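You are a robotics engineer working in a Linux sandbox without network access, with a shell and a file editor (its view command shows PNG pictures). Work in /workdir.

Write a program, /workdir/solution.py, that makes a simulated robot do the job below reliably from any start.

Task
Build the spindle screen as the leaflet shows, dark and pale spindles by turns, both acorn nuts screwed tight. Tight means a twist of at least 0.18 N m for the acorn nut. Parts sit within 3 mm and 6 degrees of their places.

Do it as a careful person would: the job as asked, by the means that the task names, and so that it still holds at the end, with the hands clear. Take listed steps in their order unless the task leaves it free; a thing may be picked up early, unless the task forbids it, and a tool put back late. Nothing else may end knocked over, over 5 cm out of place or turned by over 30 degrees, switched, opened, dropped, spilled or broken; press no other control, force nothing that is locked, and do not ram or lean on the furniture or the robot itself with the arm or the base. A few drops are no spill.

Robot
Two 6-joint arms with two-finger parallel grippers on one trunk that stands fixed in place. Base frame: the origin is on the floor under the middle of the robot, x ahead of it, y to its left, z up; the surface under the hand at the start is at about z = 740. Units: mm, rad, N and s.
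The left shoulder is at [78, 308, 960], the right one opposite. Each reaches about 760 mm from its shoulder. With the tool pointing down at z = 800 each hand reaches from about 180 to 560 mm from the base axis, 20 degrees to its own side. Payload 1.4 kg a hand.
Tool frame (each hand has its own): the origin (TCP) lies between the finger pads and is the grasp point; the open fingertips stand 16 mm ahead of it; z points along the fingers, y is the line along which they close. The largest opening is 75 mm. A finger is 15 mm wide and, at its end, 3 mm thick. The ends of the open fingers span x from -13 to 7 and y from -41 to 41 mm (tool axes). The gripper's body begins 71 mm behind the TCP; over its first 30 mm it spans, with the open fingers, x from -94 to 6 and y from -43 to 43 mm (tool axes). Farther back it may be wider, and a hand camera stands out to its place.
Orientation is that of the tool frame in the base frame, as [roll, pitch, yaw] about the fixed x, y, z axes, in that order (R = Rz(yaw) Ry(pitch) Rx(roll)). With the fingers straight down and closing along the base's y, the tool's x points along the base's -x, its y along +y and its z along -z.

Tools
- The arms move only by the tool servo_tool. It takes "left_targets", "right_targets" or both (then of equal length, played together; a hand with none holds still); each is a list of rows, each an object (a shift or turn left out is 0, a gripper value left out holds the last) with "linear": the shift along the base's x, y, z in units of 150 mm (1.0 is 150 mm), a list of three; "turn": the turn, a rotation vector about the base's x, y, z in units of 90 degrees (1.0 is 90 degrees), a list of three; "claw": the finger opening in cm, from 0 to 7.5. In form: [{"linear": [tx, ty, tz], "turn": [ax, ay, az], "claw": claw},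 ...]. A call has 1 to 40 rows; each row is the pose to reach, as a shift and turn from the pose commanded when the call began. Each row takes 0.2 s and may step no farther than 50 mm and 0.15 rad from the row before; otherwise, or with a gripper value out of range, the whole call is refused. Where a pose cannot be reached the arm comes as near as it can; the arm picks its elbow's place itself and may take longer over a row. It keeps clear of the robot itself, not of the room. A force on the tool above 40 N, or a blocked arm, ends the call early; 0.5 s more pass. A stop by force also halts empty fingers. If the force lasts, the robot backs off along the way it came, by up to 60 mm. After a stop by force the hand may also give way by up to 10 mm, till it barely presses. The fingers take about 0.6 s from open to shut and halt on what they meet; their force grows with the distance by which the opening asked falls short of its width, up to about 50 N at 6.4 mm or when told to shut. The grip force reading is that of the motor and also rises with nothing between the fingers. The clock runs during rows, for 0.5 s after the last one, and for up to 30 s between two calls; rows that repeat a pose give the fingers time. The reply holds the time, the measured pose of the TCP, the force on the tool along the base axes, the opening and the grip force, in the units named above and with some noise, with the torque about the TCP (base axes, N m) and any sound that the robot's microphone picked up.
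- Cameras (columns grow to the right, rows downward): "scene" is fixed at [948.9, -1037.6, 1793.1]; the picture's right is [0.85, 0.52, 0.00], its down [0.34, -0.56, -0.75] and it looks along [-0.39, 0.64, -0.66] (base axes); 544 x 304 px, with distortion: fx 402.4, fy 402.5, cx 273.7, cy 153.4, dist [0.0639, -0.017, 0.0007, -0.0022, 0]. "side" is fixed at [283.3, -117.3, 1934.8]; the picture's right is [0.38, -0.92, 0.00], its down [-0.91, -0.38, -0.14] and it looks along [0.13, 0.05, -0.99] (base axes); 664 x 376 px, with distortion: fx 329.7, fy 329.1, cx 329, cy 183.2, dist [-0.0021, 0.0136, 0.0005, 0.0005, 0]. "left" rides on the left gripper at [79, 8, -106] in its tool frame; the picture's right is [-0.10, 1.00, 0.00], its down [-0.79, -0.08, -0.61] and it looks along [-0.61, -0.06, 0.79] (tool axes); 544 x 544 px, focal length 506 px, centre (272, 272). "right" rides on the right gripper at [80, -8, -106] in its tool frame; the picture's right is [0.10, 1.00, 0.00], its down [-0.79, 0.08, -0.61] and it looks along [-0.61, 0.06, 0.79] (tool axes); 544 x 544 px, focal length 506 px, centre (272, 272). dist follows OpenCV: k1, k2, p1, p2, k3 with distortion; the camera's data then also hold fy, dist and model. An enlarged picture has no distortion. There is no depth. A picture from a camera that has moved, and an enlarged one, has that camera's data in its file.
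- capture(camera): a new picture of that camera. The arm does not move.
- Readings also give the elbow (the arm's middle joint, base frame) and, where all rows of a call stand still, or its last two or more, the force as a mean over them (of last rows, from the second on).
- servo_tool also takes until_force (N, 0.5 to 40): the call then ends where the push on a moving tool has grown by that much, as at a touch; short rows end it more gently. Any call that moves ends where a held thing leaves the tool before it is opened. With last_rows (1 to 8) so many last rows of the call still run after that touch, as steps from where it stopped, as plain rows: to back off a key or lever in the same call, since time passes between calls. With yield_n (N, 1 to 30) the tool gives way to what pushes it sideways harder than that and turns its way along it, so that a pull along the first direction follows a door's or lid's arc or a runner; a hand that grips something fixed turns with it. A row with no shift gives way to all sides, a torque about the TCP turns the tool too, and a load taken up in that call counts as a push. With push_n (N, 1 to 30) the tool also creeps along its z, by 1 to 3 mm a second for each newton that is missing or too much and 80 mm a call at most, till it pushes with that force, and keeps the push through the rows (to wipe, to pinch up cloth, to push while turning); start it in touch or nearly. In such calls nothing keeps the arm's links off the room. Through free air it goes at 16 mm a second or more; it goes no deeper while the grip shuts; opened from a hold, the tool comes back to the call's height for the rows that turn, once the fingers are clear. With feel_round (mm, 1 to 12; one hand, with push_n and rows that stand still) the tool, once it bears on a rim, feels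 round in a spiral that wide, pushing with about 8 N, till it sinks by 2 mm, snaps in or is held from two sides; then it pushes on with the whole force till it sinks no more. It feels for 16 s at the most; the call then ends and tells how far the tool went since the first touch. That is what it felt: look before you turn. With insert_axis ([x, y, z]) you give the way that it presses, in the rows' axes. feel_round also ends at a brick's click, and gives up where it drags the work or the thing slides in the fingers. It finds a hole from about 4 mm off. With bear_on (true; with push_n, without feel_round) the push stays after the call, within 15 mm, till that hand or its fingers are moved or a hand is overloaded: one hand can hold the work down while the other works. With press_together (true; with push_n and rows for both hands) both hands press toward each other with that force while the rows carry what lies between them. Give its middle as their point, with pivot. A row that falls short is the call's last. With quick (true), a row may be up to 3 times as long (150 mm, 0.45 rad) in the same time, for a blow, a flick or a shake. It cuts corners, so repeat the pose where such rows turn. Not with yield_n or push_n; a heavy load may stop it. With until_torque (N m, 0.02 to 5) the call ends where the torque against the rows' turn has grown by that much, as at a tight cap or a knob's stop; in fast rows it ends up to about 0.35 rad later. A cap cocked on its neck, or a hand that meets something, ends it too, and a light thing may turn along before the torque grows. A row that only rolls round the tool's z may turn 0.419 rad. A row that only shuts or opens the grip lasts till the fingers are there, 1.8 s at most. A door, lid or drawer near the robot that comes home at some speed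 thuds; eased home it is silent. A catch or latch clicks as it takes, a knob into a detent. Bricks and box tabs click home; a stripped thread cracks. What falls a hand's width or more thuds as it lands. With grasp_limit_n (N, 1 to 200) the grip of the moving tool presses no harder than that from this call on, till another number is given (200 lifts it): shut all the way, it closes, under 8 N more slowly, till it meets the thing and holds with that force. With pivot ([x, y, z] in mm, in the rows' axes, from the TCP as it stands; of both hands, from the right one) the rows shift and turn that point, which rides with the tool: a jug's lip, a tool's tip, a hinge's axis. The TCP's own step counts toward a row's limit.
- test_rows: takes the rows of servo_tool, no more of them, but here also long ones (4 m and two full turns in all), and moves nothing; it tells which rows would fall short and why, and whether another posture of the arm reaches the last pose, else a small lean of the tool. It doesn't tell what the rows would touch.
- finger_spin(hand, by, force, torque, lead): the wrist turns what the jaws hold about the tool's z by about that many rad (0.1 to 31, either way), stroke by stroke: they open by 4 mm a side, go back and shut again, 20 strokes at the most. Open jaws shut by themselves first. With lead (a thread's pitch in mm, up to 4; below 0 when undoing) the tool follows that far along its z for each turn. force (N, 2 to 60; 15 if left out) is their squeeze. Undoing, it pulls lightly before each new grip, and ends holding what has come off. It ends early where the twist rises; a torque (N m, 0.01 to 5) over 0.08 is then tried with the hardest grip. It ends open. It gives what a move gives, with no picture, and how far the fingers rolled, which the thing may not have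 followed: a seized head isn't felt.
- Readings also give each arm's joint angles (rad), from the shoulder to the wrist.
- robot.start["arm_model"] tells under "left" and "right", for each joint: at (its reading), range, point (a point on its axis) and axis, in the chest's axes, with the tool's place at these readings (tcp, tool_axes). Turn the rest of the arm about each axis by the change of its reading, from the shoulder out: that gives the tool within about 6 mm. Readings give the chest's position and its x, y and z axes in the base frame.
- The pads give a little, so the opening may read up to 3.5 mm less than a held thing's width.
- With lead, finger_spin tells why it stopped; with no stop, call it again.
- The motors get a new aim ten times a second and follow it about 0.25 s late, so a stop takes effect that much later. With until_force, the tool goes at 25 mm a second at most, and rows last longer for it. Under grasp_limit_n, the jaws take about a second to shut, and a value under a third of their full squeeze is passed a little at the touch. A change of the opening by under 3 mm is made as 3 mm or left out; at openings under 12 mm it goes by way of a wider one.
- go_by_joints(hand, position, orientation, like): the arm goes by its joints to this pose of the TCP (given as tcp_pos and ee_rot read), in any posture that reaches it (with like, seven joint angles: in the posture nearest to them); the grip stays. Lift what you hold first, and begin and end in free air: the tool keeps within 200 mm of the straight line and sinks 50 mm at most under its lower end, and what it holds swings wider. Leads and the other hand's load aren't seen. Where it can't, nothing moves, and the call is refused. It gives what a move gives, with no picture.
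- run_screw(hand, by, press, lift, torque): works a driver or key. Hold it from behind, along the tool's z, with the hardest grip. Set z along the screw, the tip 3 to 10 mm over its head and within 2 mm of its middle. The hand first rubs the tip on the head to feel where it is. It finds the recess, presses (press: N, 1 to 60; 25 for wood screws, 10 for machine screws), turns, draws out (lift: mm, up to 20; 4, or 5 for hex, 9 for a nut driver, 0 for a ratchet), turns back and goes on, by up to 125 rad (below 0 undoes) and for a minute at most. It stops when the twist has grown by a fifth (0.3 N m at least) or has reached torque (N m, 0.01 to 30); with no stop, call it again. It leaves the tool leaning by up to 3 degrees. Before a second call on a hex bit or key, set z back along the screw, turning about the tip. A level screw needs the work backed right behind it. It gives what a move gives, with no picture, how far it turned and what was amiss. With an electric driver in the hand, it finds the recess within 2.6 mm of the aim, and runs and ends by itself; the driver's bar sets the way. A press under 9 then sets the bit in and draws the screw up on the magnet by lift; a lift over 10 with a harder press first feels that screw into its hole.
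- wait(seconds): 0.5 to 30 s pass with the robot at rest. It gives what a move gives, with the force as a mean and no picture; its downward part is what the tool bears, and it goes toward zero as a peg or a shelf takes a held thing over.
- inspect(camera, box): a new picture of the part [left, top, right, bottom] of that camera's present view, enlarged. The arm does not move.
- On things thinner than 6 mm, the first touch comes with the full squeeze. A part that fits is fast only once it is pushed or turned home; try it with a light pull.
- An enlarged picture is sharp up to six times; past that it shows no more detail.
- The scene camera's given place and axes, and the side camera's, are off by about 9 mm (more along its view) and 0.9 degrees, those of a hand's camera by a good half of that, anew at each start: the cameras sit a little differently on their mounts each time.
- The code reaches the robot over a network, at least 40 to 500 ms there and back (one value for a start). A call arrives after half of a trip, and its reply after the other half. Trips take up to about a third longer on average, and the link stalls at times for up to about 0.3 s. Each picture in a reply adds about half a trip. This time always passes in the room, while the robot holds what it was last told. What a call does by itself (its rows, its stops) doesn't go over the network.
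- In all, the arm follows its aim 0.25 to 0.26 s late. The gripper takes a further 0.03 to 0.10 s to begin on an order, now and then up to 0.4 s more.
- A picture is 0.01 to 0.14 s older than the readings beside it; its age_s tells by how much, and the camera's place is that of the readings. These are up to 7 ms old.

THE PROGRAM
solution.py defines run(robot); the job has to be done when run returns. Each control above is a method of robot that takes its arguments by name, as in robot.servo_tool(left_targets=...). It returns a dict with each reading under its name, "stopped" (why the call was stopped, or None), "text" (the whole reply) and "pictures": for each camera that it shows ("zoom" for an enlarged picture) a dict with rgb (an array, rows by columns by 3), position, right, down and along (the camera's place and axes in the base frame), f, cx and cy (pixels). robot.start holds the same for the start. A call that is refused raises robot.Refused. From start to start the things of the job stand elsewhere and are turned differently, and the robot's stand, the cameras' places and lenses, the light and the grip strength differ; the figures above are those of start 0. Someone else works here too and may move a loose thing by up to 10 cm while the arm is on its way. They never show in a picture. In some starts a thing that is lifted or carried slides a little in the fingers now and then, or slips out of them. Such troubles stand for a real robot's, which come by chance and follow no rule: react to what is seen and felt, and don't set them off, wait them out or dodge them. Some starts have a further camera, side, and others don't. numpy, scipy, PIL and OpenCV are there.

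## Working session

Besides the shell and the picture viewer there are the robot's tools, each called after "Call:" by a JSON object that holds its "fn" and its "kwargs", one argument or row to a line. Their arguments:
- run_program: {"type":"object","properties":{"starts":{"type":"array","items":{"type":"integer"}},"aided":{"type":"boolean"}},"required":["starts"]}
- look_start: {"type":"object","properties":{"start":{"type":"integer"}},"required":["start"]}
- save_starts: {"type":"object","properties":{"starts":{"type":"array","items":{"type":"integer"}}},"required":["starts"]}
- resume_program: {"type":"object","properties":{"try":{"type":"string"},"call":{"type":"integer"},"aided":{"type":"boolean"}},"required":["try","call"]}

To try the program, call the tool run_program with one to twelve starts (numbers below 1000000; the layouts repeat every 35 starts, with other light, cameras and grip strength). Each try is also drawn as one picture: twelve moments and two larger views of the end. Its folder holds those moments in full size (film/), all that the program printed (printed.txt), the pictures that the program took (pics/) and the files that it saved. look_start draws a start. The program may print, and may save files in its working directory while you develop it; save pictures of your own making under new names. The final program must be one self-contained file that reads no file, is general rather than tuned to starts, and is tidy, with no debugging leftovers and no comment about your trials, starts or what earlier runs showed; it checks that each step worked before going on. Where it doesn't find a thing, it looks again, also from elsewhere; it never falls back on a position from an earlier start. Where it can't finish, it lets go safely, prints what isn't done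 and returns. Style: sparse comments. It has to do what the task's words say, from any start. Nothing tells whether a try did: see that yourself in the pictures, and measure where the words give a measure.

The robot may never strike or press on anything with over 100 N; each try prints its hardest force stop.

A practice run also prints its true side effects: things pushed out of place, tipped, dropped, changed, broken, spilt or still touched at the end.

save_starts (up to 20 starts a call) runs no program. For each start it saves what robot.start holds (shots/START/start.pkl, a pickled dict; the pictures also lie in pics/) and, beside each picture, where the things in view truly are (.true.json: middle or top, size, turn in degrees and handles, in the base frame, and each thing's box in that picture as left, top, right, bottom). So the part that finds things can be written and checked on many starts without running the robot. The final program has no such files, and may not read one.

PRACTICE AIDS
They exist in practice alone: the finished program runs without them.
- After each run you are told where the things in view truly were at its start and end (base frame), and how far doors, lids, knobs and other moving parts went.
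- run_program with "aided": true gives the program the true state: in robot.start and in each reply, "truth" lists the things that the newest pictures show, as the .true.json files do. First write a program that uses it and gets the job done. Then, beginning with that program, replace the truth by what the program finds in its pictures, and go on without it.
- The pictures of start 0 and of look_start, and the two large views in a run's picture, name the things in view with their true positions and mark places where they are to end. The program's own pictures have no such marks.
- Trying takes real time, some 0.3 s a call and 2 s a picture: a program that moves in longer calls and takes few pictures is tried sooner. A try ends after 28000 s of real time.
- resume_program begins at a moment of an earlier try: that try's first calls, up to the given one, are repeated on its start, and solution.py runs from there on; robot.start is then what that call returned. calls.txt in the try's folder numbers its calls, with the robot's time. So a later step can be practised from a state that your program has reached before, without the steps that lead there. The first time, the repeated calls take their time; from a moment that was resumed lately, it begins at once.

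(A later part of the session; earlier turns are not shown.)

```bash
cd /workdir; cat dev/src/5_motion.py
```

```text
# ---------------------------------------------------------------- moving and looking

def gaps(poses, balls, parts, cloud, walls):
    """For each pose, the least gap from its balls and solid parts to a cloud of balls and to solid walls."""
    distance, nearest = cKDTree(cloud[:, :3]).query(balls[..., :3], 3)
    gap = (np.min([(distance - cloud[nearest, 3]).min(-1)] + [wall.distance(balls[..., :3]) for wall in walls], 0)
           - balls[..., 3]).min(1)
    for T, solid in parts:
        X = apply(poses @ T, solid.points)
        gap = np.min([gap] + [wall.distance(X).min(1) for wall in walls], 0)
        lo, hi = X.min(1), X.max(1)
        near = cloud[((cloud[:, :3] > lo.min(0) - 80) & (cloud[:, :3] < hi.max(0) + 80)).all(1)]
        pad = near[:, 3:] + 30
        k, j = np.nonzero(((near[:, :3] + pad > lo[:, None]) & (near[:, :3] - pad < hi[:, None])).all(2))
        if len(k):
            back = inv(poses @ T)[k]
            local = np.einsum("nab,nb->na", back[:, :3, :3], near[j, :3]) + back[:, :3, 3]
            np.minimum.at(gap, k, solid.distance(local) - near[j, 3])
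    return gap


class Motion(World):
    """Moves that keep clear of what the world holds, and pictures that keep it up to date."""

    def __init__(self, robot):
        super().__init__(robot.start)
        self.robot = robot
        self.sizes = {name: np.array(picture["rgb"].shape[1::-1]) for name, picture in robot.start["pictures"].items()}
        self.wide = {name: View(name, robot.start["pictures"][name], camera) for name, camera in self.cameras.items()}

    def other(self, arm):
        return self.arms[arm is self.arms[0]]

    def call(self, control, **arguments):
        reply = getattr(self.robot, control)(**arguments)
        for arm in self.arms:
            arm.note(reply)
        return reply

    def send(self, commands, claw=None, **options):
        """Plays commanded poses, one a row. Gives whether they all ran."""
        count = max(len(poses) for poses in commands.values())
        for first in range(0, count, 24):
            rows, last = {}, {}
            for arm, poses in commands.items():
                poses = [poses[min(k, len(poses) - 1)] for k in range(first, min(first + 24, count))]
                changes = [difference(arm.command, T) for T in poses]
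                rows[arm.name + "_targets"] = [{"linear": list(c[:3] / 150), "turn": list(c[3:] / (np.pi / 2)),
                                                **({} if claw is None else {"claw": claw / 10})} for c in changes]
                last[arm] = poses[-1]
            reply = self.call("servo_tool", **rows, **options)
            halted = bool(reply["stopped"]) or "short by" in reply["text"]
            for arm in commands:
                arm.command = arm.reading if halted else last[arm]
            self.check_holds()
            if halted:
                return False
        return True

    def check_holds(self):
        for arm in self.arms:
            if arm.held and arm.opening < 4:
                body, arm.held = arm.held, None
                self.forget(body)
                self.claw([arm], 40)
                raise Trouble(f"the {body.name} slipped out of the fingers")

    def forget(self, body):
        body.place(None, body.world(), np.zeros(6))
        body.known = False

    def follow(self, paths, claw=None, step=22.0, free=True, **options):
        """Takes tools through true poses, in step. In free air, notes how far they rest from their commands."""
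        commands = {arm: [arm.command] for arm in paths}
        for stage in zip(*paths.values()):
            goals = {arm: shifted(arm.reading_for(T), arm.lag) for arm, T in zip(paths, stage)}
            count = int(max(way(commands[arm][-1], T) for arm, T in goals.items()) / step) + 1
            for arm, T in goals.items():
                commands[arm] += between(commands[arm][-1], T, count)
        done = self.send({arm: poses[claw is None:] + poses[-1:] for arm, poses in commands.items()}, claw, **options)
        for arm in paths if done and free else ():
            arm.lag = difference(arm.reading, arm.command)
        return done

    def nudge(self, arm, shift, step=8.0, **options):
        poses = line(arm.command, pose(shift) @ arm.command, step)
        return self.send({arm: poses + poses[-1:]}, **options)

    def claw(self, arms, opening, **options):
        self.send({arm: [arm.command] * 2 for arm in arms}, opening, **options)

    def steer(self, goals, point=(0, 0, 0), turn=(0, 0, 0), drop=False, **options):
        """Takes up part of the way to true poses; with friction in the joints, all of it would overshoot."""
        commands = {}
        for arm, goal in goals.items():
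            T = arm.world()
            lever = T[:3, :3] @ point
            shift = (apply(goal, point) - apply(T, point)) * (0.6, 0.6, 1 if drop else 0.7)
            spin = difference(T, goal)[3:] * turn
            poses = line(arm.command, shifted(arm.command, np.r_[shift - np.cross(spin, lever), spin]), 9)
            commands[arm] = poses + poses[-1:]
        return self.send(commands, **options)

    def settle(self, arm, goal, within=1.2, tries=5):
        for k in range(tries):
            off = difference(arm.world(), goal)
            askew = norm(off[3:]) > 1.2 * DEG
            if norm(off[:3]) < within and not askew or not self.steer({arm: goal}, turn=0.6 * askew):
                break
        return norm(difference(arm.world(), goal)[:3])

    def obstacles(self, arm, ignore=(), alone=False):
        clouds = [body.cloud() + (0, 0, 0, 10 * isinstance(body.parent, Arm)) for body in self.bodies
                  if body.present() and body.parent is not arm and body not in ignore]
        for body, height in [(self.plinth, ROD_TOP)] + [(rack, 90) for rack in self.racks.values()]:
            if not body.known:
                clouds.append(np.array([(x, y, TABLE + height - 25, 25) for x in range(330, 700, 30) for y in range(-570, 571, 30)]))
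        if not alone:
            clouds.append(self.other(arm).cloud() + (0, 0, 0, 8))
        return np.vstack(clouds + [TRUNK.cloud])

    def room(self, arm, poses, cloud, opening=None, load=None, floor=0.0):
        """For each tool pose, the least gap to anything and how far inside the arm's reach it lies."""
        poses = np.asarray(poses)
        reach, links = arm.reach(poses)
        hand = [(pose(), solid) for solid in (arm.fingers if opening is None else fingers_at(opening)) + [PALM]]
        carried = [(load.T, solid) for solid in load.solids] if load else []
        gap = gaps(poses, np.concatenate([links[:, 3:], arm.hand_balls(poses)], 1), hand + carried, cloud,
                   TRUNK.solids + [Box((-2000, -2000, 0), (2000, 2000, TABLE + floor))])
        # The robot keeps clear of its own body by its readings.
        near = poses[:, 0, 3] < 370
        if near.any():
            read = arm.reading_for(poses[near])
            gap[near] = np.minimum(gap[near], gaps(read, arm.hand_balls(read), hand, GUARD.cloud, GUARD.solids))
        return np.minimum(gap, 25), reach

    def route(self, arm, goal, ignore=(), wanted=14.0):
        """A clear path: straight out from the start, through joint space, straight in to the goal."""
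        start, cloud = arm.world(), self.obstacles(arm, ignore)
        (first, last), (start_reach, goal_reach) = self.room(arm, [start, goal], cloud, load=arm.held)
        least_reach = min(3, start_reach - 1, goal_reach - 1)

        def clear(path):
            if not path:
                return True
            gap, reach = self.room(arm, path, cloud, load=arm.held)
            p = np.array(path)[:, :3, 3]
            need = np.minimum(first + 0.12 * norm(p - start[:3, 3], axis=1),
                              last + 0.12 * norm(p - goal[:3, 3], axis=1))
            return (gap >= np.minimum(wanted, need - 2)).all() and (reach >= least_reach).all()

        def doors(T):
            ways = [raised(T, 25), backed(T, 45), raised(T, 60), backed(raised(T, 25), 70), raised(T, 110), backed(T, 130)]
            return [[T]] + [[T] + path for way in ways if clear(path := line(T, way, 12))]

        exits, entries = doors(start), doors(goal)
        pairs = sorted(itertools.product(exits, entries), key=lambda pair: len(pair[0]) + len(pair[1]))
        for k in range(len(pairs) + 150):
            out, back = pairs[k] if k < len(pairs) else pairs[self.random.integers(len(pairs))]
            postures = [arm.posture(out[-1]), arm.posture(back[-1])]
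            if k >= len(pairs):
                via = np.average(postures, 0, self.random.uniform(0.1, 1, 2))
                via += self.random.normal((0, -0.2, -0.15, 0.1, 0, 0), (0.3, 0.25, 0.25, 0.3, 0.2, 0.3))
                postures.insert(1, np.clip(via, LOWEST + 0.1, HIGHEST - 0.1))
            middle = [T for a, b in zip(postures, postures[1:]) for T in arm.sweep(a, b)]
            if clear(middle[::3]) and clear(middle):
                return out[1:] + out[1:][-1:] + middle + back[:0:-1] + back[:1]
        return None

    def travel(self, arm, goal, ignore=(), opening=None):
        """Goes to a pose. The fingers narrow before the way, and widen after it."""
        if opening is not None and opening < arm.opening - 3:
            self.claw([arm], opening)
        path = self.route(arm, goal, ignore)
        if path is None and not self.is_parked(self.other(arm)) and not self.other(arm).held:
            self.park(self.other(arm))
            path = self.route(arm, goal, ignore)
        path = path or self.route(arm, goal, ignore, 7.0)
        if path is None:
            raise Trouble(f"no clear way for the {arm.name} arm")
        if not self.follow({arm: path}):
            raise Trouble(f"the {arm.name} arm was stopped on its way")
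        if opening is not None and opening > arm.opening + 3:
            self.claw([arm], opening)

    @staticmethod
    def rest_pose(arm):
        return tool_pose((200, arm.side * 560, 1000), arm.side * 1.1, 0.2)

    def is_parked(self, arm):
        return norm(difference(arm.world(), self.rest_pose(arm))[:3]) < 60

    def park(self, arm):
        if not self.is_parked(arm):
            path = self.route(arm, self.rest_pose(arm)) or self.route(arm, self.rest_pose(arm), wanted=5.0)
            if path is None or not self.follow({arm: path}):
                raise Trouble(f"the {arm.name} arm can't get clear")

    def snap(self, arm):
        picture = self.robot.capture(camera=arm.name)["pictures"][arm.name]
        arm.read(camera_pose(picture) @ inv(arm.mount))
        return View(arm.name, picture, arm.camera)

    def zoom(self, name, points):
        u = self.wide[name].project(np.array(points, float))[0]
        lo, hi = np.clip(u.min(0), 0, self.sizes[name] - 20), np.clip(u.max(0), 20, self.sizes[name])
        picture = self.robot.inspect(camera=name, box=[int(v) for v in (*lo, *hi)])["pictures"]["zoom"]
        return View(name, picture, self.cameras[name])

    def look(self, arm):
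        view = self.snap(arm)
        return self.study(view) if all(body.known for body in self.bodies) else self.explore(view)

    def viewpoint(self, arm, point, distance, turn=0.0, slope=50.0, alone=False):
        """A tool pose whose camera sees the point, from about that far, that way round and that steeply."""
        ray = np.array([-np.sin(30 * DEG), 0, np.cos(30 * DEG)])
        poses, costs = [], []
        for far, swing, lean in itertools.product((1, 1.2, 1.45, 1.8, 2.3), range(-100, 101, 20), range(-20, 51, 10)):
            T = tool_pose((0, 0, 0), arm.bearing(point) + swing * DEG, lean * DEG)
            T[:3, 3] = point - T[:3, :3] @ (far * distance * ray + arm.mount[:3, 3])
            poses.append(T)
            costs.append(3 * np.log(far) + abs(swing - turn) / 40 + abs(60 - lean - slope) / 25)
        poses, costs = np.array(poses), np.array(costs)
        k = arm.reach(poses)[0] > 12
        k &= ~TRUNK.platform.hides(apply(poses, arm.mount[None, :3, 3])[:, 0], point - (20, 0, 0))
        gap = self.room(arm, poses[k], self.obstacles(arm, alone=alone), 75, arm.held)[0] if k.any() else [0]
        return poses[k][np.argmin(costs[k] + 100 * (gap < 22))] if max(gap) >= 22 else None

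    def look_at(self, arm, point, distance=260.0, turn=0.0, slope=50.0):
        T = None if arm.held else self.viewpoint(arm, point, distance, turn, slope, alone=not self.other(arm).held)
        if T is None:
            return {}
        if self.room(arm, [T], self.obstacles(arm), 75)[0][0] < 20:
            self.park(self.other(arm))
        self.travel(arm, T, opening=75)
        return self.look(arm)
```

```bash
cd /workdir; sed -n 1,370p dev/src/6_job.py
```

```text
# ---------------------------------------------------------------- taking and placing

class Grips:
    """The ways to hold one kind of part: tool poses in its frame, with a cost for each."""

    def __init__(self, width, turns, ways):
        self.width, self.opening = width, width + 16
        self.turns = np.array([flat(0, 0, 2 * np.pi * k / turns, 0) for k in range(turns)])
        self.poses = self.turns @ np.array([tool_pose(at, 0, lean * DEG) for at, lean, _ in ways])[:, None]
        self.costs = np.array([[cost] for _, _, cost in ways])


RAIL_WAYS = [((x, 0, 21), lean, abs(x) / 20 + abs(lean - 10) / 25) for x in range(-63, 64, 21) for lean in range(-20, 51, 10)]
SPINDLE_GRIPS = Grips(15, 24, [((0, 0, z), lean, abs(lean - 25) / 30 + (z - 44) / 15)
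                               for z in (44, 58) for lean in range(-30, 61, 10)])
ROD_GRIPS = Grips(10, 24, [((0, 0, z), lean, abs(lean - 40) / 15 + (z - 130) / 40)
                           for z in (130, 145, 160, 175) for lean in range(10, 61, 10)])
GRIPS = {"dark spindle": SPINDLE_GRIPS, "pale spindle": SPINDLE_GRIPS,
         "nut": Grips(27, 24, [((0, 0, 21), lean, abs(lean - 10) / 20) for lean in range(-40, 51, 10)]),
         "pierced rail": Grips(26, 2, RAIL_WAYS), "inlaid rail": Grips(34, 2, RAIL_WAYS)}


def is_rail(body):
    return "rail" in body.name


class Handling(Motion):
    """Takes parts up, and sets them down or into their seats."""

    failures = 0

    def worth(self, arm, poses, opening, ignore=(), rises=(0, 25), sight=None):
        """How freely the hand can work at these poses; not at all below zero."""
        shape, poses = poses.shape[:-2], poses.reshape(-1, 4, 4)
        worth = np.min([arm.reach(raised(poses, rise))[0] for rise in rises], 0) / 3
        cloud = self.obstacles(arm, ignore, alone=True)
        for rise in rises:
            k = worth > 0
            if k.any():
                worth[k] = np.minimum(worth[k], 2 * self.room(arm, raised(poses[k], rise), cloud, opening, floor=-3)[0] - 3)
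        worth = np.minimum(worth, 10) * (1 - 0.07 * np.abs(arm.posture(poses)[:, 5]))
        if sight is not None:
            eyes = apply(raised(poses, 30), arm.mount[None, :3, 3])[:, 0]
            worth *= np.where(TRUNK.platform.hides(eyes, sight - (12, 0, 0)), 0.05, 1)
        return (worth * self.random.uniform(1 - 0.3 * min(self.failures, 2), 1, len(worth))).reshape(shape)

    def plan(self, bodies, site, rises=(0, 25)):
        """The arm, part and tool pose that best bring one of these parts to the site, if any can."""
        grips, best, choice = GRIPS[bodies[0].name], -99, None
        for arm in self.arms:
            there = self.worth(arm, site @ grips.poses, grips.opening, bodies[:1] * (len(bodies) == 1), rises).max(1)
            useful = np.flatnonzero(there > 0)
            for body in bodies if len(useful) and not arm.held else ():
                sources = body.world() @ grips.poses[useful]
                here = self.worth(arm, sources, grips.opening, [body], sight=body.at(0, 0, 15))
                least = np.minimum(here, there[useful, None])
                merit = np.where(least > 0, least + 0.1 * (here + there[useful, None]) - grips.costs[useful], -99)
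                if merit.max() > best:
                    best, choice = merit.max(), (arm, body, sources.reshape(-1, 4, 4)[merit.argmax()])
        note("plan", bodies[0], best, choice and (choice[0].name, (inv(choice[1].world()) @ choice[2])[:3, 2:].T.ravel().round(2).tolist()))
        return choice

    def target(self, arm, site, rises=(0, 25)):
        """The best tool pose that has the held part at the site."""
        grips = GRIPS[arm.held.name]
        poses = site @ grips.turns @ inv(arm.held.T)
        worth = self.worth(arm, poses, grips.opening, rises=rises)
        return poses[worth.argmax()] if worth.max() > -3 else None

    def door(self, arm, T, ignore, opening):
        """A pose from which the hand can slide straight to T."""
        doors = [backed(raised(T, 15), 35), raised(T, 45), backed(T, 45), T @ pose((35, 0, -25)), raised(T, 25), backed(T, 25)]
        cloud, merits = self.obstacles(arm, ignore, alone=True), []
        for k, door in enumerate(doors):
            gap, reach = self.room(arm, line(T, door, 8), cloud, opening, floor=-3)
            merits.append(min(gap.min(), reach.min() / 2, 8) + 0.1 * min(gap[-1], 14) - 0.3 * k)
        return doors[np.argmax(merits)]

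    def make_way(self, arm, stance):
        if self.room(arm, [stance, raised(stance, 60)], self.other(arm).cloud() + (0, 0, 0, 50), floor=-99)[0].min() < 20:
            self.park(self.other(arm))

    def close_in(self, arm, body, stance, opening, ignore):
        """Brings the fingers to a pose on a part, looking twice on the way."""
        known_at, door = body.world(), self.door(arm, stance, ignore, opening)
        self.travel(arm, door, opening=opening)
        for share in (0.6, 1):
            there = self.look(arm)
            change = body.world() @ inv(known_at)
            goal = change @ stance if is_rail(body) else pose(apply(change, stance[:3, 3]), stance[:3, :3])
            note("seen", there.get(body), body.doubt(arm, (0, 0, 20)), difference(stance, goal))
            if way(stance, goal) > 15:
                raise Trouble(f"the {body.name} has been moved")
            if not there.get(body, self.failures) and self.failures < 3:
                raise Trouble(f"the {body.name} is not where it was", body)
            if not self.follow({arm: [shifted(goal, (1 - share) * difference(stance, door))]}, step=10):
                raise Trouble(f"the hand was stopped at the {body.name}", body)
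        off = self.settle(arm, goal)
        note("settled", off, difference(arm.world(), goal))
        if off > 5:
            raise Trouble(f"the hand does not get to the {body.name}", body)

    def take(self, arm, body, stance):
        grips, root = GRIPS[body.name], body.root()
        self.make_way(arm, stance)
        self.close_in(arm, body, stance, grips.opening, [body])
        self.claw([arm], 0, grasp_limit_n=200)
        note("opening", arm.opening, arm.force)
        if abs(arm.opening - grips.width) > 4.5:
            self.claw([arm], grips.opening)
            raise Trouble(f"the fingers missed the {body.name}", body)
        arm.held = body
        body.attach(arm)
        self.centre_in_fingers(body)
        if root is not body:
            self.jostle(root)
        self.look(arm)
        start = arm.world()
        for rise in (6, 13, 24):
            self.steer({arm: raised(start, rise)}, body.T[:3, 3], drop=True)
        note("lifted", difference(start, arm.world()), arm.force, arm.opening)

    @staticmethod
    def jostle(body):
        body.root().loosen(spread(0.7, 0, 0, 0.25))

    def centre_in_fingers(self, body):
        """Shut fingers bring a part midway between their pads and square to them."""
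        T = body.T
        if is_rail(body):
            R = rot(np.cross(T[:3, 1] * np.sign(T[1, 1]), (0, 1, 0)))
        else:
            R = rot(np.cross(T[:3, 2], T[:3, 2] * (1, 0, 1)))
        body.T = pose((R @ T[:3, 3]) * (1, 0, 1), R @ T[:3, :3])
        body.loosen(spread(0.4, 0.5, 0.7, 0.3) * (1 + 10 * norm(rotvec(R))))

    def aim(self, arm, site, tool):
        """The tool pose, near the given one, that has the held part at the site."""
        T = tool @ arm.held.T
        if is_rail(arm.held):
            R = site[:3, :3] @ rot(np.pi * UP * (site[:3, 0] @ T[:3, 0] < 0))
        else:
            axis = np.cross(T[:3, 2], site[:3, 2])
            R = rot(unit(axis) * np.arctan2(norm(axis), T[:3, 2] @ site[:3, 2])) @ T[:3, :3]
        return pose(site[:3, 3], R) @ inv(arm.held.T)

    def miss(self, arm, goal):
        """How far the held part's foot or ends are beside and above where the goal has them."""
        points = apply(arm.held.T, [(x, 0, 0) for x in ((-ROD_X, ROD_X) if is_rail(arm.held) else (0,))])
        off = apply(arm.world(), points) - apply(goal, points)
        return norm(off[:, :2], axis=1).max(), off[:, 2].mean()

    def descend(self, arm, goal, height, level=False):
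        turn = 0.6 if level else 0.5 * is_rail(arm.held) * (np.abs(arm.held.world()[:3, 1]) + UP)
        self.steer({arm: raised(goal, height)}, arm.held.T[:3, 3], turn, drop=True)
        note("   down", height, *self.miss(arm, goal), arm.force)

    def let_go(self, arm, holder, place, sd):
        body, arm.held = arm.held, None
        body.put(holder, place, sd)
        self.claw([arm], GRIPS[body.name].opening)
        self.follow({arm: [self.door(arm, arm.world(), [body], arm.opening)]}, step=10)

    def set_down(self, arm, site, stance):
        body = arm.held
        self.make_way(arm, stance)
        self.travel(arm, raised(stance, 26))
        self.look(arm)
        goal = self.aim(arm, site, stance)
        for height in (18, 9):
            self.descend(arm, goal, height, level=True)
        idle = arm.force[2]
        for _ in range(8):
            if self.miss(arm, goal)[1] > -2 and arm.force[2] - idle < 5:
                self.nudge(arm, -3.5 * UP)
        note("set down", *self.miss(arm, goal), arm.force)
        self.let_go(arm, None, flat(*body.at()[:2], yaw_of(body.world())), spread(2, 0.05, 0.03, 0.7))
        if not self.look(arm).get(body):
            raise Trouble(f"the {body.name} is not where it was put", body)

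    def watch(self, arm, holder, turns):
        """Looks at the held part and at what it goes into; the other hand looks, too, where the part hides that."""
        body, helper = arm.held, self.other(arm)
        before = body.T
        looks = [self.look(arm)]
        for turn in turns if "spindle" not in body.name else ():
            ends = [body.at(x, 0, -15) for x in ((-ROD_X, ROD_X) if is_rail(body) else (0,))]
            looks.append(self.look_at(helper, max(ends, key=lambda p: p[1] * helper.side), 200, turn * helper.side, 25))
        note("in hand", difference(before, body.T), "doubt", body.doubt(holder, (ROD_X * is_rail(body), 0, 0)))
        if turns and not any(there.get(kin) for there in looks for kin in self.family(holder.root())):
            raise Trouble(f"the {holder.name} is not where it was", holder.root())
        if not any(there.get(body) for there in looks):
            raise Trouble(f"the {body.name} has moved in the fingers", body)

    def insert(self, arm, holder, seat, stance, mouth):
        """Lowers the held part into its seat, which it enters at the height of the mouth. Gives the height left."""
        body = arm.held
        allowed = 2.0 if is_rail(body) else 1.3

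        def goal():
            return self.aim(arm, holder.world() @ seat, stance)

        aside, height = self.miss(arm, goal())
        if is_rail(body) and aside < 4 and height < mouth:
            return self.press_home(arm, goal(), height, arm.force[2])
        self.make_way(arm, stance)
        self.travel(arm, raised(goal(), mouth + 19))
        for attempt in range(5):
            self.watch(arm, holder, (-60, 10) if attempt == 0 else (-50 + 20 * attempt,))
            if way(arm.world(), raised(goal(), mouth + 19)) > 40:
                raise Trouble(f"the {holder.name} has been moved")
            for _ in range(2):
                if norm(difference(arm.world(), goal())[3:]) > 1.2 * DEG or self.miss(arm, goal())[0] > 4:
                    self.descend(arm, goal(), mouth + 19, level=True)
            self.descend(arm, goal(), mouth + 13)
            self.descend(arm, goal(), mouth + 8)
            self.watch(arm, holder, ())
            for above in (3.5, 3, 2.5):
                self.descend(arm, goal(), mouth + above)
                aside, height = self.miss(arm, goal())
                if aside < allowed or height < mouth + 1:
                    break
            if aside < allowed:
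                idle, inside = arm.force[2], mouth - min(4.5, mouth / 2)
                for _ in range(12):
                    if height > inside and arm.force[2] - idle < 4.5:
                        self.nudge(arm, np.r_[0, 0, -4 if height > mouth + 1 else -2.5])
                        height = self.miss(arm, goal())[1]
                        note("   push", *self.miss(arm, goal()), arm.force)
                if height <= inside:
                    return self.press_home(arm, goal(), height, idle)
                note("MISSED")
                self.jostle(holder)
            self.descend(arm, goal(), mouth + 19)
        raise Trouble(f"the {body.name} does not go in")

    def press_home(self, arm, goal, height, idle):
        """Pushes an entered part down; where it catches on a ledge, shakes it from side to side."""
        shakes = 0
        for _ in range(45):
            caught = arm.force[2] - idle > 7
            if height < -1 or caught and (height < 3 or shakes == 4):
                break
            if caught:
                shakes += 1
                ways = [rot(k * 45 * DEG * UP) @ (sign * (2.5 + 0.7 * shakes), 0, 1) for k in (0, 2, 1, 3) for sign in (1, -1)]
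                self.send({arm: [pose(shift) @ arm.command for shift in ways for _ in range(2)] + [arm.command] * 2})
                note("   SHAKE", *self.miss(arm, goal), arm.force)
            elif height > 34:
                self.descend(arm, goal, max(height - 12, 28))
            else:
                self.nudge(arm, -4 * UP)
                note("   home", *self.miss(arm, goal), arm.force)
            height = self.miss(arm, goal)[1]
        self.nudge(arm, 3 * UP)
        return height


# ---------------------------------------------------------------- making room

class Arranging(Handling):
    """Brings the plinth to where both hands can work on it, and the loose parts out of its way."""

    @staticmethod
    def footprint(body, poses):
        return Grid.cover(apply(T, body.points) for T in poses)

    def free_table(self, bodies, keep_out=False):
        """For each cell, how far it is from these bodies and from the table's edge."""
        taken = Grid.cover(apply(body.world(), body.points) for body in bodies if body.present())
        return np.minimum(Grid.distance(taken | keep_out), Grid.distance(~self.table_top()) + 8)

    @staticmethod
    def gap_at(free, body, poses):
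        x, y = body.points[:, :2].max(0)
        rim = [(a, b, 0) for a in np.linspace(-x, x, int(x / 8) + 2) for b in np.linspace(-y, y, int(y / 12) + 2)]
        return Grid.read(free, apply(np.array(poses), rim)).min(1)

    def stow(self, body, keep_out=False):
        """Puts a rail or a nut down where it is out of the way and easy to take up."""
        free = self.free_table([other for other in self.loose if other is not body and other.parent is None], keep_out)
        here, holder = body.world(), next((arm for arm in self.arms if arm.held is body), None)
        yaws = yaw_of(here) + wrap(np.arange(60, 121, 6) * DEG - yaw_of(here), np.pi) if is_rail(body) else [0]
        sites = np.array([flat(x, y, yaw) for x in range(240, 490, 8) for y in range(-460, 461, 20) for yaw in yaws])
        gap, (x, y) = self.gap_at(free, body, sites), sites[:, :2, 3].T
        cost = (np.hypot(x - here[0, 3], y - here[1, 3]) / 150 + np.maximum(36 - gap, 0) / 6 + np.maximum(270 - x, 0) / 30
                + (np.abs(y) / 200 + 3 * np.abs(sites[:, 0, 0]) if is_rail(body) else 0) + 99 * (gap < 18))
        for _ in range(12):
            k = cost.argmin()
            if cost[k] > 90:
                break
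            cost += 3 * (np.hypot(x - x[k], y - y[k]) < 60)
            if not holder and (choice := self.plan([body], sites[k])):
                self.take(*choice)
                holder = choice[0]
            if holder and (stance := self.target(holder, sites[k])) is not None:
                note("STOW", body, sites[k][:2, 3], np.degrees(yaw_of(sites[k])), gap[k])
                return self.set_down(holder, sites[k], stance)
        raise Trouble(f"there is no place for the {body.name}")

    def clear_away(self, keep_out, spared=None):
        for body in sorted([self.pierced, self.inlaid, *self.nuts], key=lambda body: (is_rail(body), body.at()[0])):
            if body.parent is None and body is not spared and self.gap_at(Grid.distance(keep_out), body, [body.world()])[0] < 14:
                self.stow(body, keep_out)

    def draw_out(self, rail):
        """Hooks shut fingers behind a rail that lies too close to the robot's platform, and pulls it forward."""
        out = rail.world()[:3, 1] * np.sign(rail.world()[0, 1])
        pull = (240 - rail.at()[0]) * out
        self.clear_away(self.footprint(rail, line(rail.world(), pose(pull + 12 * out) @ rail.world())), rail)
        tilts, poses = np.arange(10, 51, 10) * DEG, []
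        for tilt, turn, lean in itertools.product(tilts, (0, np.pi), (0, 15 * DEG)):
            behind = rail.points[:, 1].max() + 7 * np.tan(tilt) + 4.5 / np.cos(tilt) + 1.5
            tip = pose(rail.at(0, 0, RAIL_HEIGHT - 7) - behind * out, rot(np.cross(UP, out) * tilt))
            poses.append(tip @ tool_pose((0, 0, 0), yaw_of(rail.world()) + turn, lean) @ pose((0, 0, -16)))
        worth = np.array([self.worth(arm, np.array(poses), 0, [rail], (0,)) for arm in self.arms]) - np.repeat(tilts, 4) * 4
        side, k = np.unravel_index(worth.argmax(), worth.shape)
        arm = self.arms[side]
        note("DRAW", arm.name, k, worth.max())
        self.make_way(arm, poses[k])
        self.close_in(arm, rail, poses[k], 0, [])
        self.follow({arm: line(arm.world(), pose(pull + 3 * out - 2 * UP) @ arm.world(), 5)}, free=False)
        note("   drawn", arm.force)
        rail.put(None, pose(pull) @ rail.world(), spread(5, 0.05, 0.03, 3))
        self.follow({arm: [pose(-6 * out) @ arm.world(), pose(40 * UP - 6 * out) @ arm.world()]}, step=10)
        if not self.confirm(rail):
            raise Trouble("the rail is not where it was drawn to", rail)
        note("   now", rail.at(), np.degrees(yaw_of(rail.T)))

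    def strain(self, sites):
        """By how many mm these places of the plinth are too far for comfort."""
        sites, limits = np.array(sites), []
        for arm in self.arms:
            rods, holes = (norm(apply(sites, [(-x, 0, 0), (x, 0, 0)])[..., :2] - arm.foot[:2, 3], axis=2) for x in (ROD_X, HOLES[-1]))
            limits += [rods.min(1) - 440, holes.max(1) - 625]
        return np.max(limits + [sites[:, 0, 3] - 462, 200 * np.abs(sites[:, 0, 0]) - 70], 0)

    def rod_stance(self, arm, x, path):
        """A grip on a rod that serves all along the plinth's path."""
        grips = pose((x, 0, 0)) @ ROD_GRIPS.poses
        worth = self.worth(arm, path[0] @ grips, 32)
        for T in (path[len(path) // 2], path[-1]):
            worth[worth > 0] = np.minimum(worth[worth > 0], self.worth(arm, T @ grips[worth > 0], 32, self.family(self.plinth)))
            if worth.max() <= 0:
                return None
        return grips.reshape(-1, 4, 4)[np.where(worth > 0, worth - ROD_GRIPS.costs, -99).argmax()]

    def best_path(self, paths, costs, rods):
        """The cheapest of the plinth's paths that keeps off the racks and that the hands can follow."""
        fixed = self.free_table(self.racks.values())
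        movable = [self.free_table([body]) for body in self.loose[1:] if body.parent is None and body not in self.racks.values()]
        least = min(10, self.gap_at(fixed, self.plinth, paths[0][:1])[0] - 3)
        for k, path in enumerate(paths):
            gap = self.gap_at(fixed, self.plinth, path)
            costs[k] += (max(40 - gap[-1], 0) * 2 + 999 * (gap.min() < least)
                         + sum(12 * (self.gap_at(free, self.plinth, path[-1:])[0] < 28) for free in movable))
        for _ in range(10):
            k = np.argmin(costs)
            if costs[k] < 900:
                holds = {arm: self.rod_stance(arm, x, paths[k]) for arm, x in rods(k).items()}
                if all(grip is not None for grip in holds.values()):
                    return paths[k], holds
                costs += 40 * np.array([way(path[-1], paths[k][-1]) < 50 for path in paths])
        return None

    def plan_carry(self):
        here = self.plinth.world()
        yaws = yaw_of(here) + wrap(np.arange(75, 106, 5) * DEG - yaw_of(here), np.pi)
        sites = np.array([flat(x, y, yaw) for x in range(360, 461, 10) for y in range(-120, 121, 15) for yaw in yaws])
        sites = sites[self.strain(sites) < -3]
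```

```bash
cd /workdir; sed -n 371,730p dev/src/6_job.py
```

```text
        costs = np.maximum(self.strain(sites), -25) + 40 * np.abs(sites[:, 0, 0]) + np.array([way(here, T) for T in sites]) / 8
        return self.best_path([[here] + between(here, T, 8) for T in sites], costs,
                              lambda k: {arm: ROD_X * arm.side * np.sign(sites[k][1, 0]) for arm in self.arms})

    def plan_drag(self):
        """With one rod out of reach, the plinth is pulled by the other, and trails."""
        here = self.plinth.world()
        x = -ROD_X * np.sign(here[0, 0])
        paths, costs, arms = [], [], []
        for arm, end in itertools.product(self.arms, itertools.product(range(290, 470, 20), range(0, 280, 20))):
            path, tail = [here], apply(here, (-1.1 * x, 0, 0))
            for rod in np.linspace(apply(here, (x, 0, 0)), (end[0], end[1] * arm.side, TABLE), 13)[1:]:
                ahead = unit(rod - tail)
                tail = rod - 2.1 * ROD_X * ahead
                path.append(flat(*(rod - ROD_X * ahead)[:2], np.arctan2(ahead[1] * x, ahead[0] * x)))
            far = norm(apply(path[-1], (-x, 0, 0))[:2] - self.other(arm).foot[:2, 3])
            paths, costs, arms = paths + [path], costs + [max(far - 560, 0) + way(here, path[-1]) / 10], arms + [arm]
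        return self.best_path(paths, np.array(costs), lambda k: {arms[k]: x})

    def bring_plinth(self, slack=8):
        for _ in range(6):
            if self.strain([self.plinth.world()])[0] < slack:
                return
            path, holds = self.plan_carry() or self.plan_drag() or (None, None)
            if path is None:
                break
            note("MOVE", path[0][:2, 3], np.degrees(yaw_of(path[0])), path[-1][:2, 3], np.degrees(yaw_of(path[-1])), len(holds))
            self.clear_away(self.footprint(self.plinth, path) | Grid.grown(self.footprint(self.plinth, path[-1:]), 10))
            if way(self.plinth.world(), path[0]) < 15:
                self.carry(path, holds)
        raise Trouble("the plinth can't be brought within reach")

    def carry(self, path, holds):
        """Lifts the plinth a little by one rod or both, and takes it along the path."""
        for arm in self.arms:
            if arm not in holds:
                self.park(arm)
        for arm, grip in holds.items():
            self.make_way(arm, self.plinth.world() @ grip)
        for arm, grip in holds.items():
            self.close_in(arm, self.plinth, self.plinth.world() @ grip, 32, [])
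        self.claw(holds, 0, grasp_limit_n=200)
        note("rods", [arm.opening for arm in holds], [arm.force for arm in holds])
        grips = {arm: inv(self.plinth.world()) @ arm.world() for arm in holds}
        done = all(abs(arm.opening - 9) < 4 for arm in holds)
        stages = [line(self.plinth.world(), raised(self.plinth.world(), 14), 5), [raised(T, 14) for T in path[1:]],
                  line(raised(path[-1], 14), raised(path[-1], -1), 3)]
        for stage in stages:
            done = done and self.follow({arm: [T @ grip for T in stage] for arm, grip in grips.items()}, step=10, free=False)
            note("   carry", done, [fmt6(difference(stage[-1] @ grip, arm.world())) for arm, grip in grips.items()], [arm.force for arm in holds], [arm.opening for arm in holds])
        rods = [apply(arm.world() @ inv(grip), (0, 0, 0)) for arm, grip in grips.items()]
        first = next(iter(grips))
        yaw = yaw_of(first.world() @ inv(grips[first]))
        self.plinth.put(None, flat(*np.mean(rods, 0)[:2], yaw), spread(4, 0.05, 0.03, 1.5) * (1 if len(holds) == 2 else 4))
        self.claw(holds, 32)
        self.follow({arm: [self.door(arm, arm.world(), [], 32)] for arm in holds}, step=10)
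        if not self.confirm(self.plinth):
            raise Trouble("the plinth is not where it was put", self.plinth)
        note("   now", self.plinth.at(), np.degrees(yaw_of(self.plinth.T)))

    def confirm(self, body):
        """Whether a part is where it is thought to be, or near there, seen from up to three sides."""
        point = body.at(0, 0, 20)
        for arm, turn in itertools.islice(zip(itertools.cycle(self.nearest_first(point)), (0, 0, -50, 50)), 3 + any(arm.held for arm in self.arms)):
            if self.look_at(arm, body.at(0, 0, 20), 300, turn * arm.side, 55).get(body):
                return True
        return False

    def nearest_first(self, point):
        return sorted(self.arms, key=lambda arm: -arm.side * point[1])


# ---------------------------------------------------------------- the job

class Builder(Arranging):
    def survey(self):
        if not all(self.is_parked(arm) for arm in self.arms):
            self.follow({arm: [tool_pose((*arm.world()[:2, 3], 1015), 0, 0.35), self.rest_pose(arm)] for arm in self.arms}, step=30)
        for name in sorted(self.cameras, reverse=True):
            self.explore(self.zoom(name, corners((130, -600, TABLE), (780, 600, TABLE))))
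        for arm in self.arms:
            racks = [rack.at() for rack in self.racks.values() if rack.known and rack.at()[1] * arm.side > 0]
            self.travel(arm, self.viewpoint(arm, racks[0] if racks else np.array([480, 350 * arm.side, TABLE]), 300))
            view = self.snap(arm)
            self.calibrate_camera(arm, view)
            self.explore(view)
            self.look_at(arm, self.plinth.at(0, 0, 40) if self.plinth.known else np.array([520, 0, TABLE]), 330)
            self.look_at(arm, np.array([260, 0, TABLE]), 300, -50 * arm.side, 60)
            if self.plinth.known:
                self.look_at(arm, self.plinth.at(0, 0, 40), 220, -50 * arm.side, 35)
            self.park(arm)
        self.find_missing()

    def find_missing(self):
        """Searches for the parts whose place is unknown: around where they were, then all over the table."""
        spots = [(x, y) for x in (290, 520) for y in (0, 280, -280, 500, -500)]
        for body in [body for body in self.bodies if not body.known]:
            note("MISSING", body, body.at())
            near = [body.at()[:2]] * 2 if body.at()[2] else []
            for k, spot in enumerate(near + spots + spots):
                point = np.r_[spot, TABLE]
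                if not body.known and k == 0:
                    for name in self.cameras:
                        self.explore(self.zoom(name, point + corners((-300, -300, 0), (300, 300, 100))))
                if not body.known:
                    arm = self.nearest_first(point)[0]
                    arm = self.other(arm) if arm.held else arm
                    self.look_at(arm, point, 330, self.random.uniform(-50, 50), 65)
            if not body.known:
                raise Trouble(f"the {body.name} can't be found")
            note("FOUND", body, body.at(), self.confirm(body))

    def fetch(self, bodies, site, rises):
        """Gets one of these parts into a hand that can bring it to the site. Gives the arm and its pose there."""
        for _ in range(4):
            arm = next((arm for arm in self.arms if arm.held), None)
            if arm is None and (choice := self.plan(bodies, site, rises)):
                self.take(*choice)
                arm = choice[0]
            if arm and arm.held in bodies and (stance := self.target(arm, site, rises)) is not None:
                return arm, stance
            if arm:
                self.put_back(arm)
            elif is_rail(bodies[0]) and bodies[0].at()[0] < 232:
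                self.draw_out(bodies[0])
            elif "spindle" not in bodies[0].name:
                self.stow(bodies[0])
        raise Trouble(f"no hand can bring the {bodies[0].name} to its place")

    def put_back(self, arm):
        body = arm.held
        if "spindle" not in body.name:
            return self.stow(body)
        for rack, (x, y) in itertools.product(self.racks.values(), SLOTS):
            seat = pose((x, y, PIN))
            if rack.known and all(way(pose(other.T[:3, 3]), seat) > 9 for other in self.riders(rack)):
                if (stance := self.target(arm, rack.world() @ seat, (0, 30))) is not None:
                    return self.stand(arm, rack, seat, stance)
        raise Trouble(f"there is no place for the {body.name}")

    def stand(self, arm, holder, seat, stance):
        spindle = arm.held
        height = self.insert(arm, holder, seat, stance, PIN)
        self.jostle(holder)
        self.let_go(arm, holder, seat, self.SEATED)
        there = self.look(arm)
        note("stands", height, there.get(spindle), spindle.T[:3, 3] - seat[:3, 3], np.degrees(tilt_of(spindle.T)))
        if not there.get(spindle) or not self.sits(spindle, seat):
            raise Trouble(f"the {spindle.name} does not stand in its hole", spindle)

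    @staticmethod
    def sits(body, seat):
        ends = [(x, 0, 0) for x in ((-ROD_X, ROD_X) if is_rail(body) else (0,))]
        return np.abs(apply(body.T, ends) - apply(seat, ends))[:, 2].max() < 2.5 and tilt_of(body.T) < 5 * DEG

    def fill(self, holder, seat, shade):
        there = [spindle for spindle in self.riders(holder) if norm(spindle.T[:2, 3] - seat[:2, 3]) < 9]
        if there and self.sits(there[0], seat):
            return
        spare = [spindle for spindle in self.spindles if shade in spindle.name and spindle.root() is not self.plinth]
        arm, stance = self.fetch(there or spare, holder.world() @ seat, (0, 30))
        self.stand(arm, holder, seat, stance)

    def fit_rail(self, rail, level):
        seat, mouth = pose(level * UP), ROD_TOP - level
        if rail.parent is self.plinth and self.sits(rail, seat):
            return
        arm, stance = self.fetch([rail], self.plinth.world() @ seat, (0, mouth / 2, mouth + 20))
        height = self.insert(arm, self.plinth, seat, stance, mouth)
        self.jostle(self.plinth)
        self.let_go(arm, self.plinth, raised(seat, max(height, 0) / 2), np.array([0.5, 0.5, 3, 0.5 * DEG, 1 * DEG, 0.15 * DEG]) * np.array([1, 1, 1 + max(height, 0) / 6, 1, 1 + max(height, 0) / 12, 1]))
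        helper = self.other(arm)
        seen = [self.look_at(helper, rail.at(0, 0, 0), 330, 0, 25).get(rail), self.look_at(helper, rail.at(0, 0, 0) + (0, 130 * helper.side, 0), 220, 0, 25).get(rail)]
        note("lies", height, seen, difference(seat, rail.T))
        if not any(seen) or not self.sits(rail, seat):
            raise Trouble(f"the {rail.name} is not down on the spindles", rail)

    def nut_on(self, x):
        return next((nut for nut in self.nuts if nut.parent is self.plinth and abs(nut.T[0, 3] - x) < 9), None)

    def fit_nut(self, x):
        """Sets a nut on its rod and runs it down. Tightened alone, it would lever the rail's other end up."""
        seat = pose((x, 0, THREAD_START))
        if self.nut_on(x) is None:
            spare = [nut for nut in self.nuts if nut.parent is not self.plinth]
            side = self.plinth.at(x, 0, 0) - self.plinth.at()
            spare.sort(key=lambda nut: (not isinstance(nut.parent, Arm), -nut.at() @ side))
            arm, stance = self.fetch(spare[:1 + self.failures], self.plinth.world() @ seat, (0, 25))
            note("on rod", self.insert(arm, self.plinth, seat, stance, ROD_TOP - THREAD_START))
            self.let_go(arm, self.plinth, seat, spread(0.3, 0.5, 1, 0))
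        nut = self.nut_on(x)
        for _ in range(3):
            if self.measure_nut(nut) < NUT_HOME + 1.0:
                return
            self.screw(nut, NUT_HOME + 0.4)
        raise Trouble("the nut does not go down the thread", nut)

    def measure_nut(self, nut):
        nut.loosen(spread(0.1, 1.5, 0.3, 0))
        looks = [self.look_at(arm, nut.at(), 200, turn, 20) for arm, turn in zip(self.nearest_first(nut.at())[:1] * 2, (-20, 20))
                 if nut.T[2, 3] < THREAD_START - 2]
        note("nut", [there.get(nut) for there in looks], nut.T[:3, 3].round(2).tolist(), difference(pose(UPPER_LEVEL * UP), self.inlaid.T))
        if looks and not any(there.get(nut) for there in looks):
            raise Trouble("the nut is not on its rod", nut)
        return nut.T[2, 3]

    def tighten(self):
        """Tightens the nuts by turns, till neither goes on any more."""
        for k, x in enumerate(itertools.islice(itertools.cycle((ROD_X, -ROD_X)), 7)):
            self.fit_nut(x) if self.nut_on(x) is None else None
            turned = self.screw(self.nut_on(x))
            note("TIGHT", x, np.degrees(turned), self.measure_nut(self.nut_on(x)))
            if k >= 2 and turned < 45 * DEG:
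                return
        raise Trouble("the nuts do not stay tight")

    @staticmethod
    def nut_grip(nut, heading, lean, lower=0.0):
        return tool_pose(nut.at() + (22 + 4 * lean - lower) * UP, heading, lean)

    def plan_strokes(self, arm, nut):
        """The lean of the hand and the headings, clockwise, through which it can turn the nut."""
        headings, options = arm.bearing(nut.at()) + np.arange(115, -116, -5) * DEG, []
        for lean in np.arange(10, 41, 10) * DEG:
            poses = np.array([self.nut_grip(nut, h, lean, nut.T[2, 3] - NUT_HOME) for h in headings])
            fine = self.worth(arm, poses, NUT_OPENING, [nut], (0, 12)) > 1.5
            runs = [(min(len(list(itertools.takewhile(bool, fine[k:]))), 34), -abs(k - 6), k) for k in range(len(fine))]
            count, _, k = max(runs)
            options.append((count - 10 * lean, lean, headings[k:k + count]))
        _, lean, arc = max(options, key=lambda option: option[0])
        if len(arc) < 8:
            raise Trouble("there is no room to turn the nut")
        return lean, arc

    def screw(self, nut, height=None):
        """Turns a nut, stroke by stroke, down to a height or else till it is tight. Gives the angle turned."""
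        arm = self.nearest_first(nut.at())[0]
        lean, arc = self.plan_strokes(arm, nut)
        note("SCREW", np.degrees(lean), len(arc))
        grip, middle = partial(self.nut_grip, nut, lean=lean), arc[len(arc) // 2]

        def heading():
            return middle + wrap(yaw_of(arm.world()) + np.pi - middle)

        def swing(to):
            headings = np.linspace(heading(), to, int(abs(to - heading()) / 0.25) + 2)[1:]
            if not self.follow({arm: [grip(h) for h in headings]}, NUT_OPENING, 60, quick=True):
                raise Trouble("the hand was stopped at the nut", nut)

        self.make_way(arm, grip(middle))
        self.close_in(arm, nut, grip(middle), NUT_OPENING, [nut])
        turned, tight = 0.0, False
        for count in range(1, 30 if height else 12):
            left = (nut.T[2, 3] - height) / PITCH * 2 * np.pi if height else np.inf
            if tight or left < 0.4:
                break
            swing(arc[0])
            self.settle(arm, grip(arc[0]), 2.0, 2)
            span = min(arc[0] - arc[-1], left)
            angles = np.linspace(0, span, int(span / 0.125) + 2)[1:]
            lead = PITCH / (2 * np.pi) * (4 if nut.T[2, 3] > THREAD_START - 0.7 else 1)
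            done = self.follow({arm: [grip(arc[0] - a, lower=lead * a) for a in angles]}, 0, 29, False,
                               grasp_limit_n=40, until_torque=0.25)
            note("   stroke", done, turned / 6.28, arm.opening, arm.twist, arm.force, np.degrees(arc[0] - heading()))
            if abs(arm.opening - 26) > 4:
                self.claw([arm], NUT_OPENING)
                raise Trouble("the nut is not between the fingers", nut)
            angle = max(arc[0] - heading(), 0)
            turned += angle
            nut.T = raised(nut.T, -PITCH * angle / (2 * np.pi))
            nut.loosen(spread(0, 0.2, 0, 0))
            tight = (not done or arm.twist > 0.3) and self.resists(arm)
            if count % 3 == 0:
                swing(middle)
                self.jostle(nut)
                note("   look", self.look(arm).get(nut), nut.T[:3, 3].round(2).tolist())
        swing(middle)
        self.jostle(nut)
        self.follow({arm: [self.door(arm, arm.world(), [nut], NUT_OPENING)]}, step=10)
        if not tight and not height:
            raise Trouble("the nut does not get tight", nut)
        return turned

    def resists(self, arm):
        """Winds the wrist up against a held nut. The reading includes the joint's friction, hence the margin."""
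        most = 0.0
        for _ in range(6):
            if most < 0.4:
                self.send({arm: [shifted(arm.command, np.r_[0, 0, 0, -2.5 * DEG * UP])] * 3})
                most = max(most, arm.twist)
                note("   proof", arm.twist, arm.force)
        return most > 0.34

    def steps(self):
        yield "finding the parts", self.survey
        yield "bringing the plinth within reach", self.bring_plinth
        for row, holder, top, shades, rail, level in (("lower", self.plinth, PLINTH_TOP, ("dark", "pale"), self.pierced, LOWER_LEVEL),
                                                      ("upper", self.pierced, RAIL_HEIGHT, ("pale", "dark"), self.inlaid, UPPER_LEVEL)):
            for k in (0, 6, 2, 4, 1, 3, 5):
                yield f"spindle {k + 1} of the {row} row", partial(self.fill, holder, pose((HOLES[k], 0, top - PIN)), shades[k % 2])
            yield f"the {rail.name}", partial(self.fit_rail, rail, level)
        yield "the first nut", partial(self.fit_nut, -ROD_X)
        yield "the second nut", partial(self.fit_nut, ROD_X)
        yield "tightening the nuts", self.tighten
        yield "clearing the hands", self.stand_clear

    def stand_clear(self):
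        for arm in self.arms:
            self.park(arm)

    def recover(self, trouble):
        for arm in self.arms:
            if arm.held and (self.failures % 2 == 0 or getattr(trouble, "suspect", None) is arm.held):
                self.put_back(arm)
        for arm in self.arms:
            if not arm.held:
                self.park(arm)
        suspect = getattr(trouble, "suspect", None)
        for body in dict.fromkeys([suspect.root(), suspect]) if suspect else ():
            if body.present() and not isinstance(body.parent, Arm) and not self.confirm(body):
                self.forget(body)
        self.find_missing()

    def persist(self, step):
        """Does a step, sorting out what went wrong between tries."""
        trouble = None
        for self.failures in range(7):
            try:
                if trouble:
                    self.recover(trouble)
                return step()
            except (Trouble, self.robot.Refused) as error:
                note("TROUBLE", repr(error))
                trouble = error
        raise Trouble(str(trouble))


def run(robot):
    builder = Builder(robot)
    steps = list(builder.steps())
    for k, (name, step) in enumerate(steps):
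        try:
            builder.persist(step)
        except Trouble as trouble:
            print(f"Stopped at {name}: {trouble}. Not done: {', '.join(name for name, _ in steps[k:])}.")
            return
    print("The screen is built and both nuts are tight.")


def fmt6(v):
    return v[:3].round(1).tolist(), np.degrees(v[3:]).round(1).tolist()


def note(*values):
    pass
```

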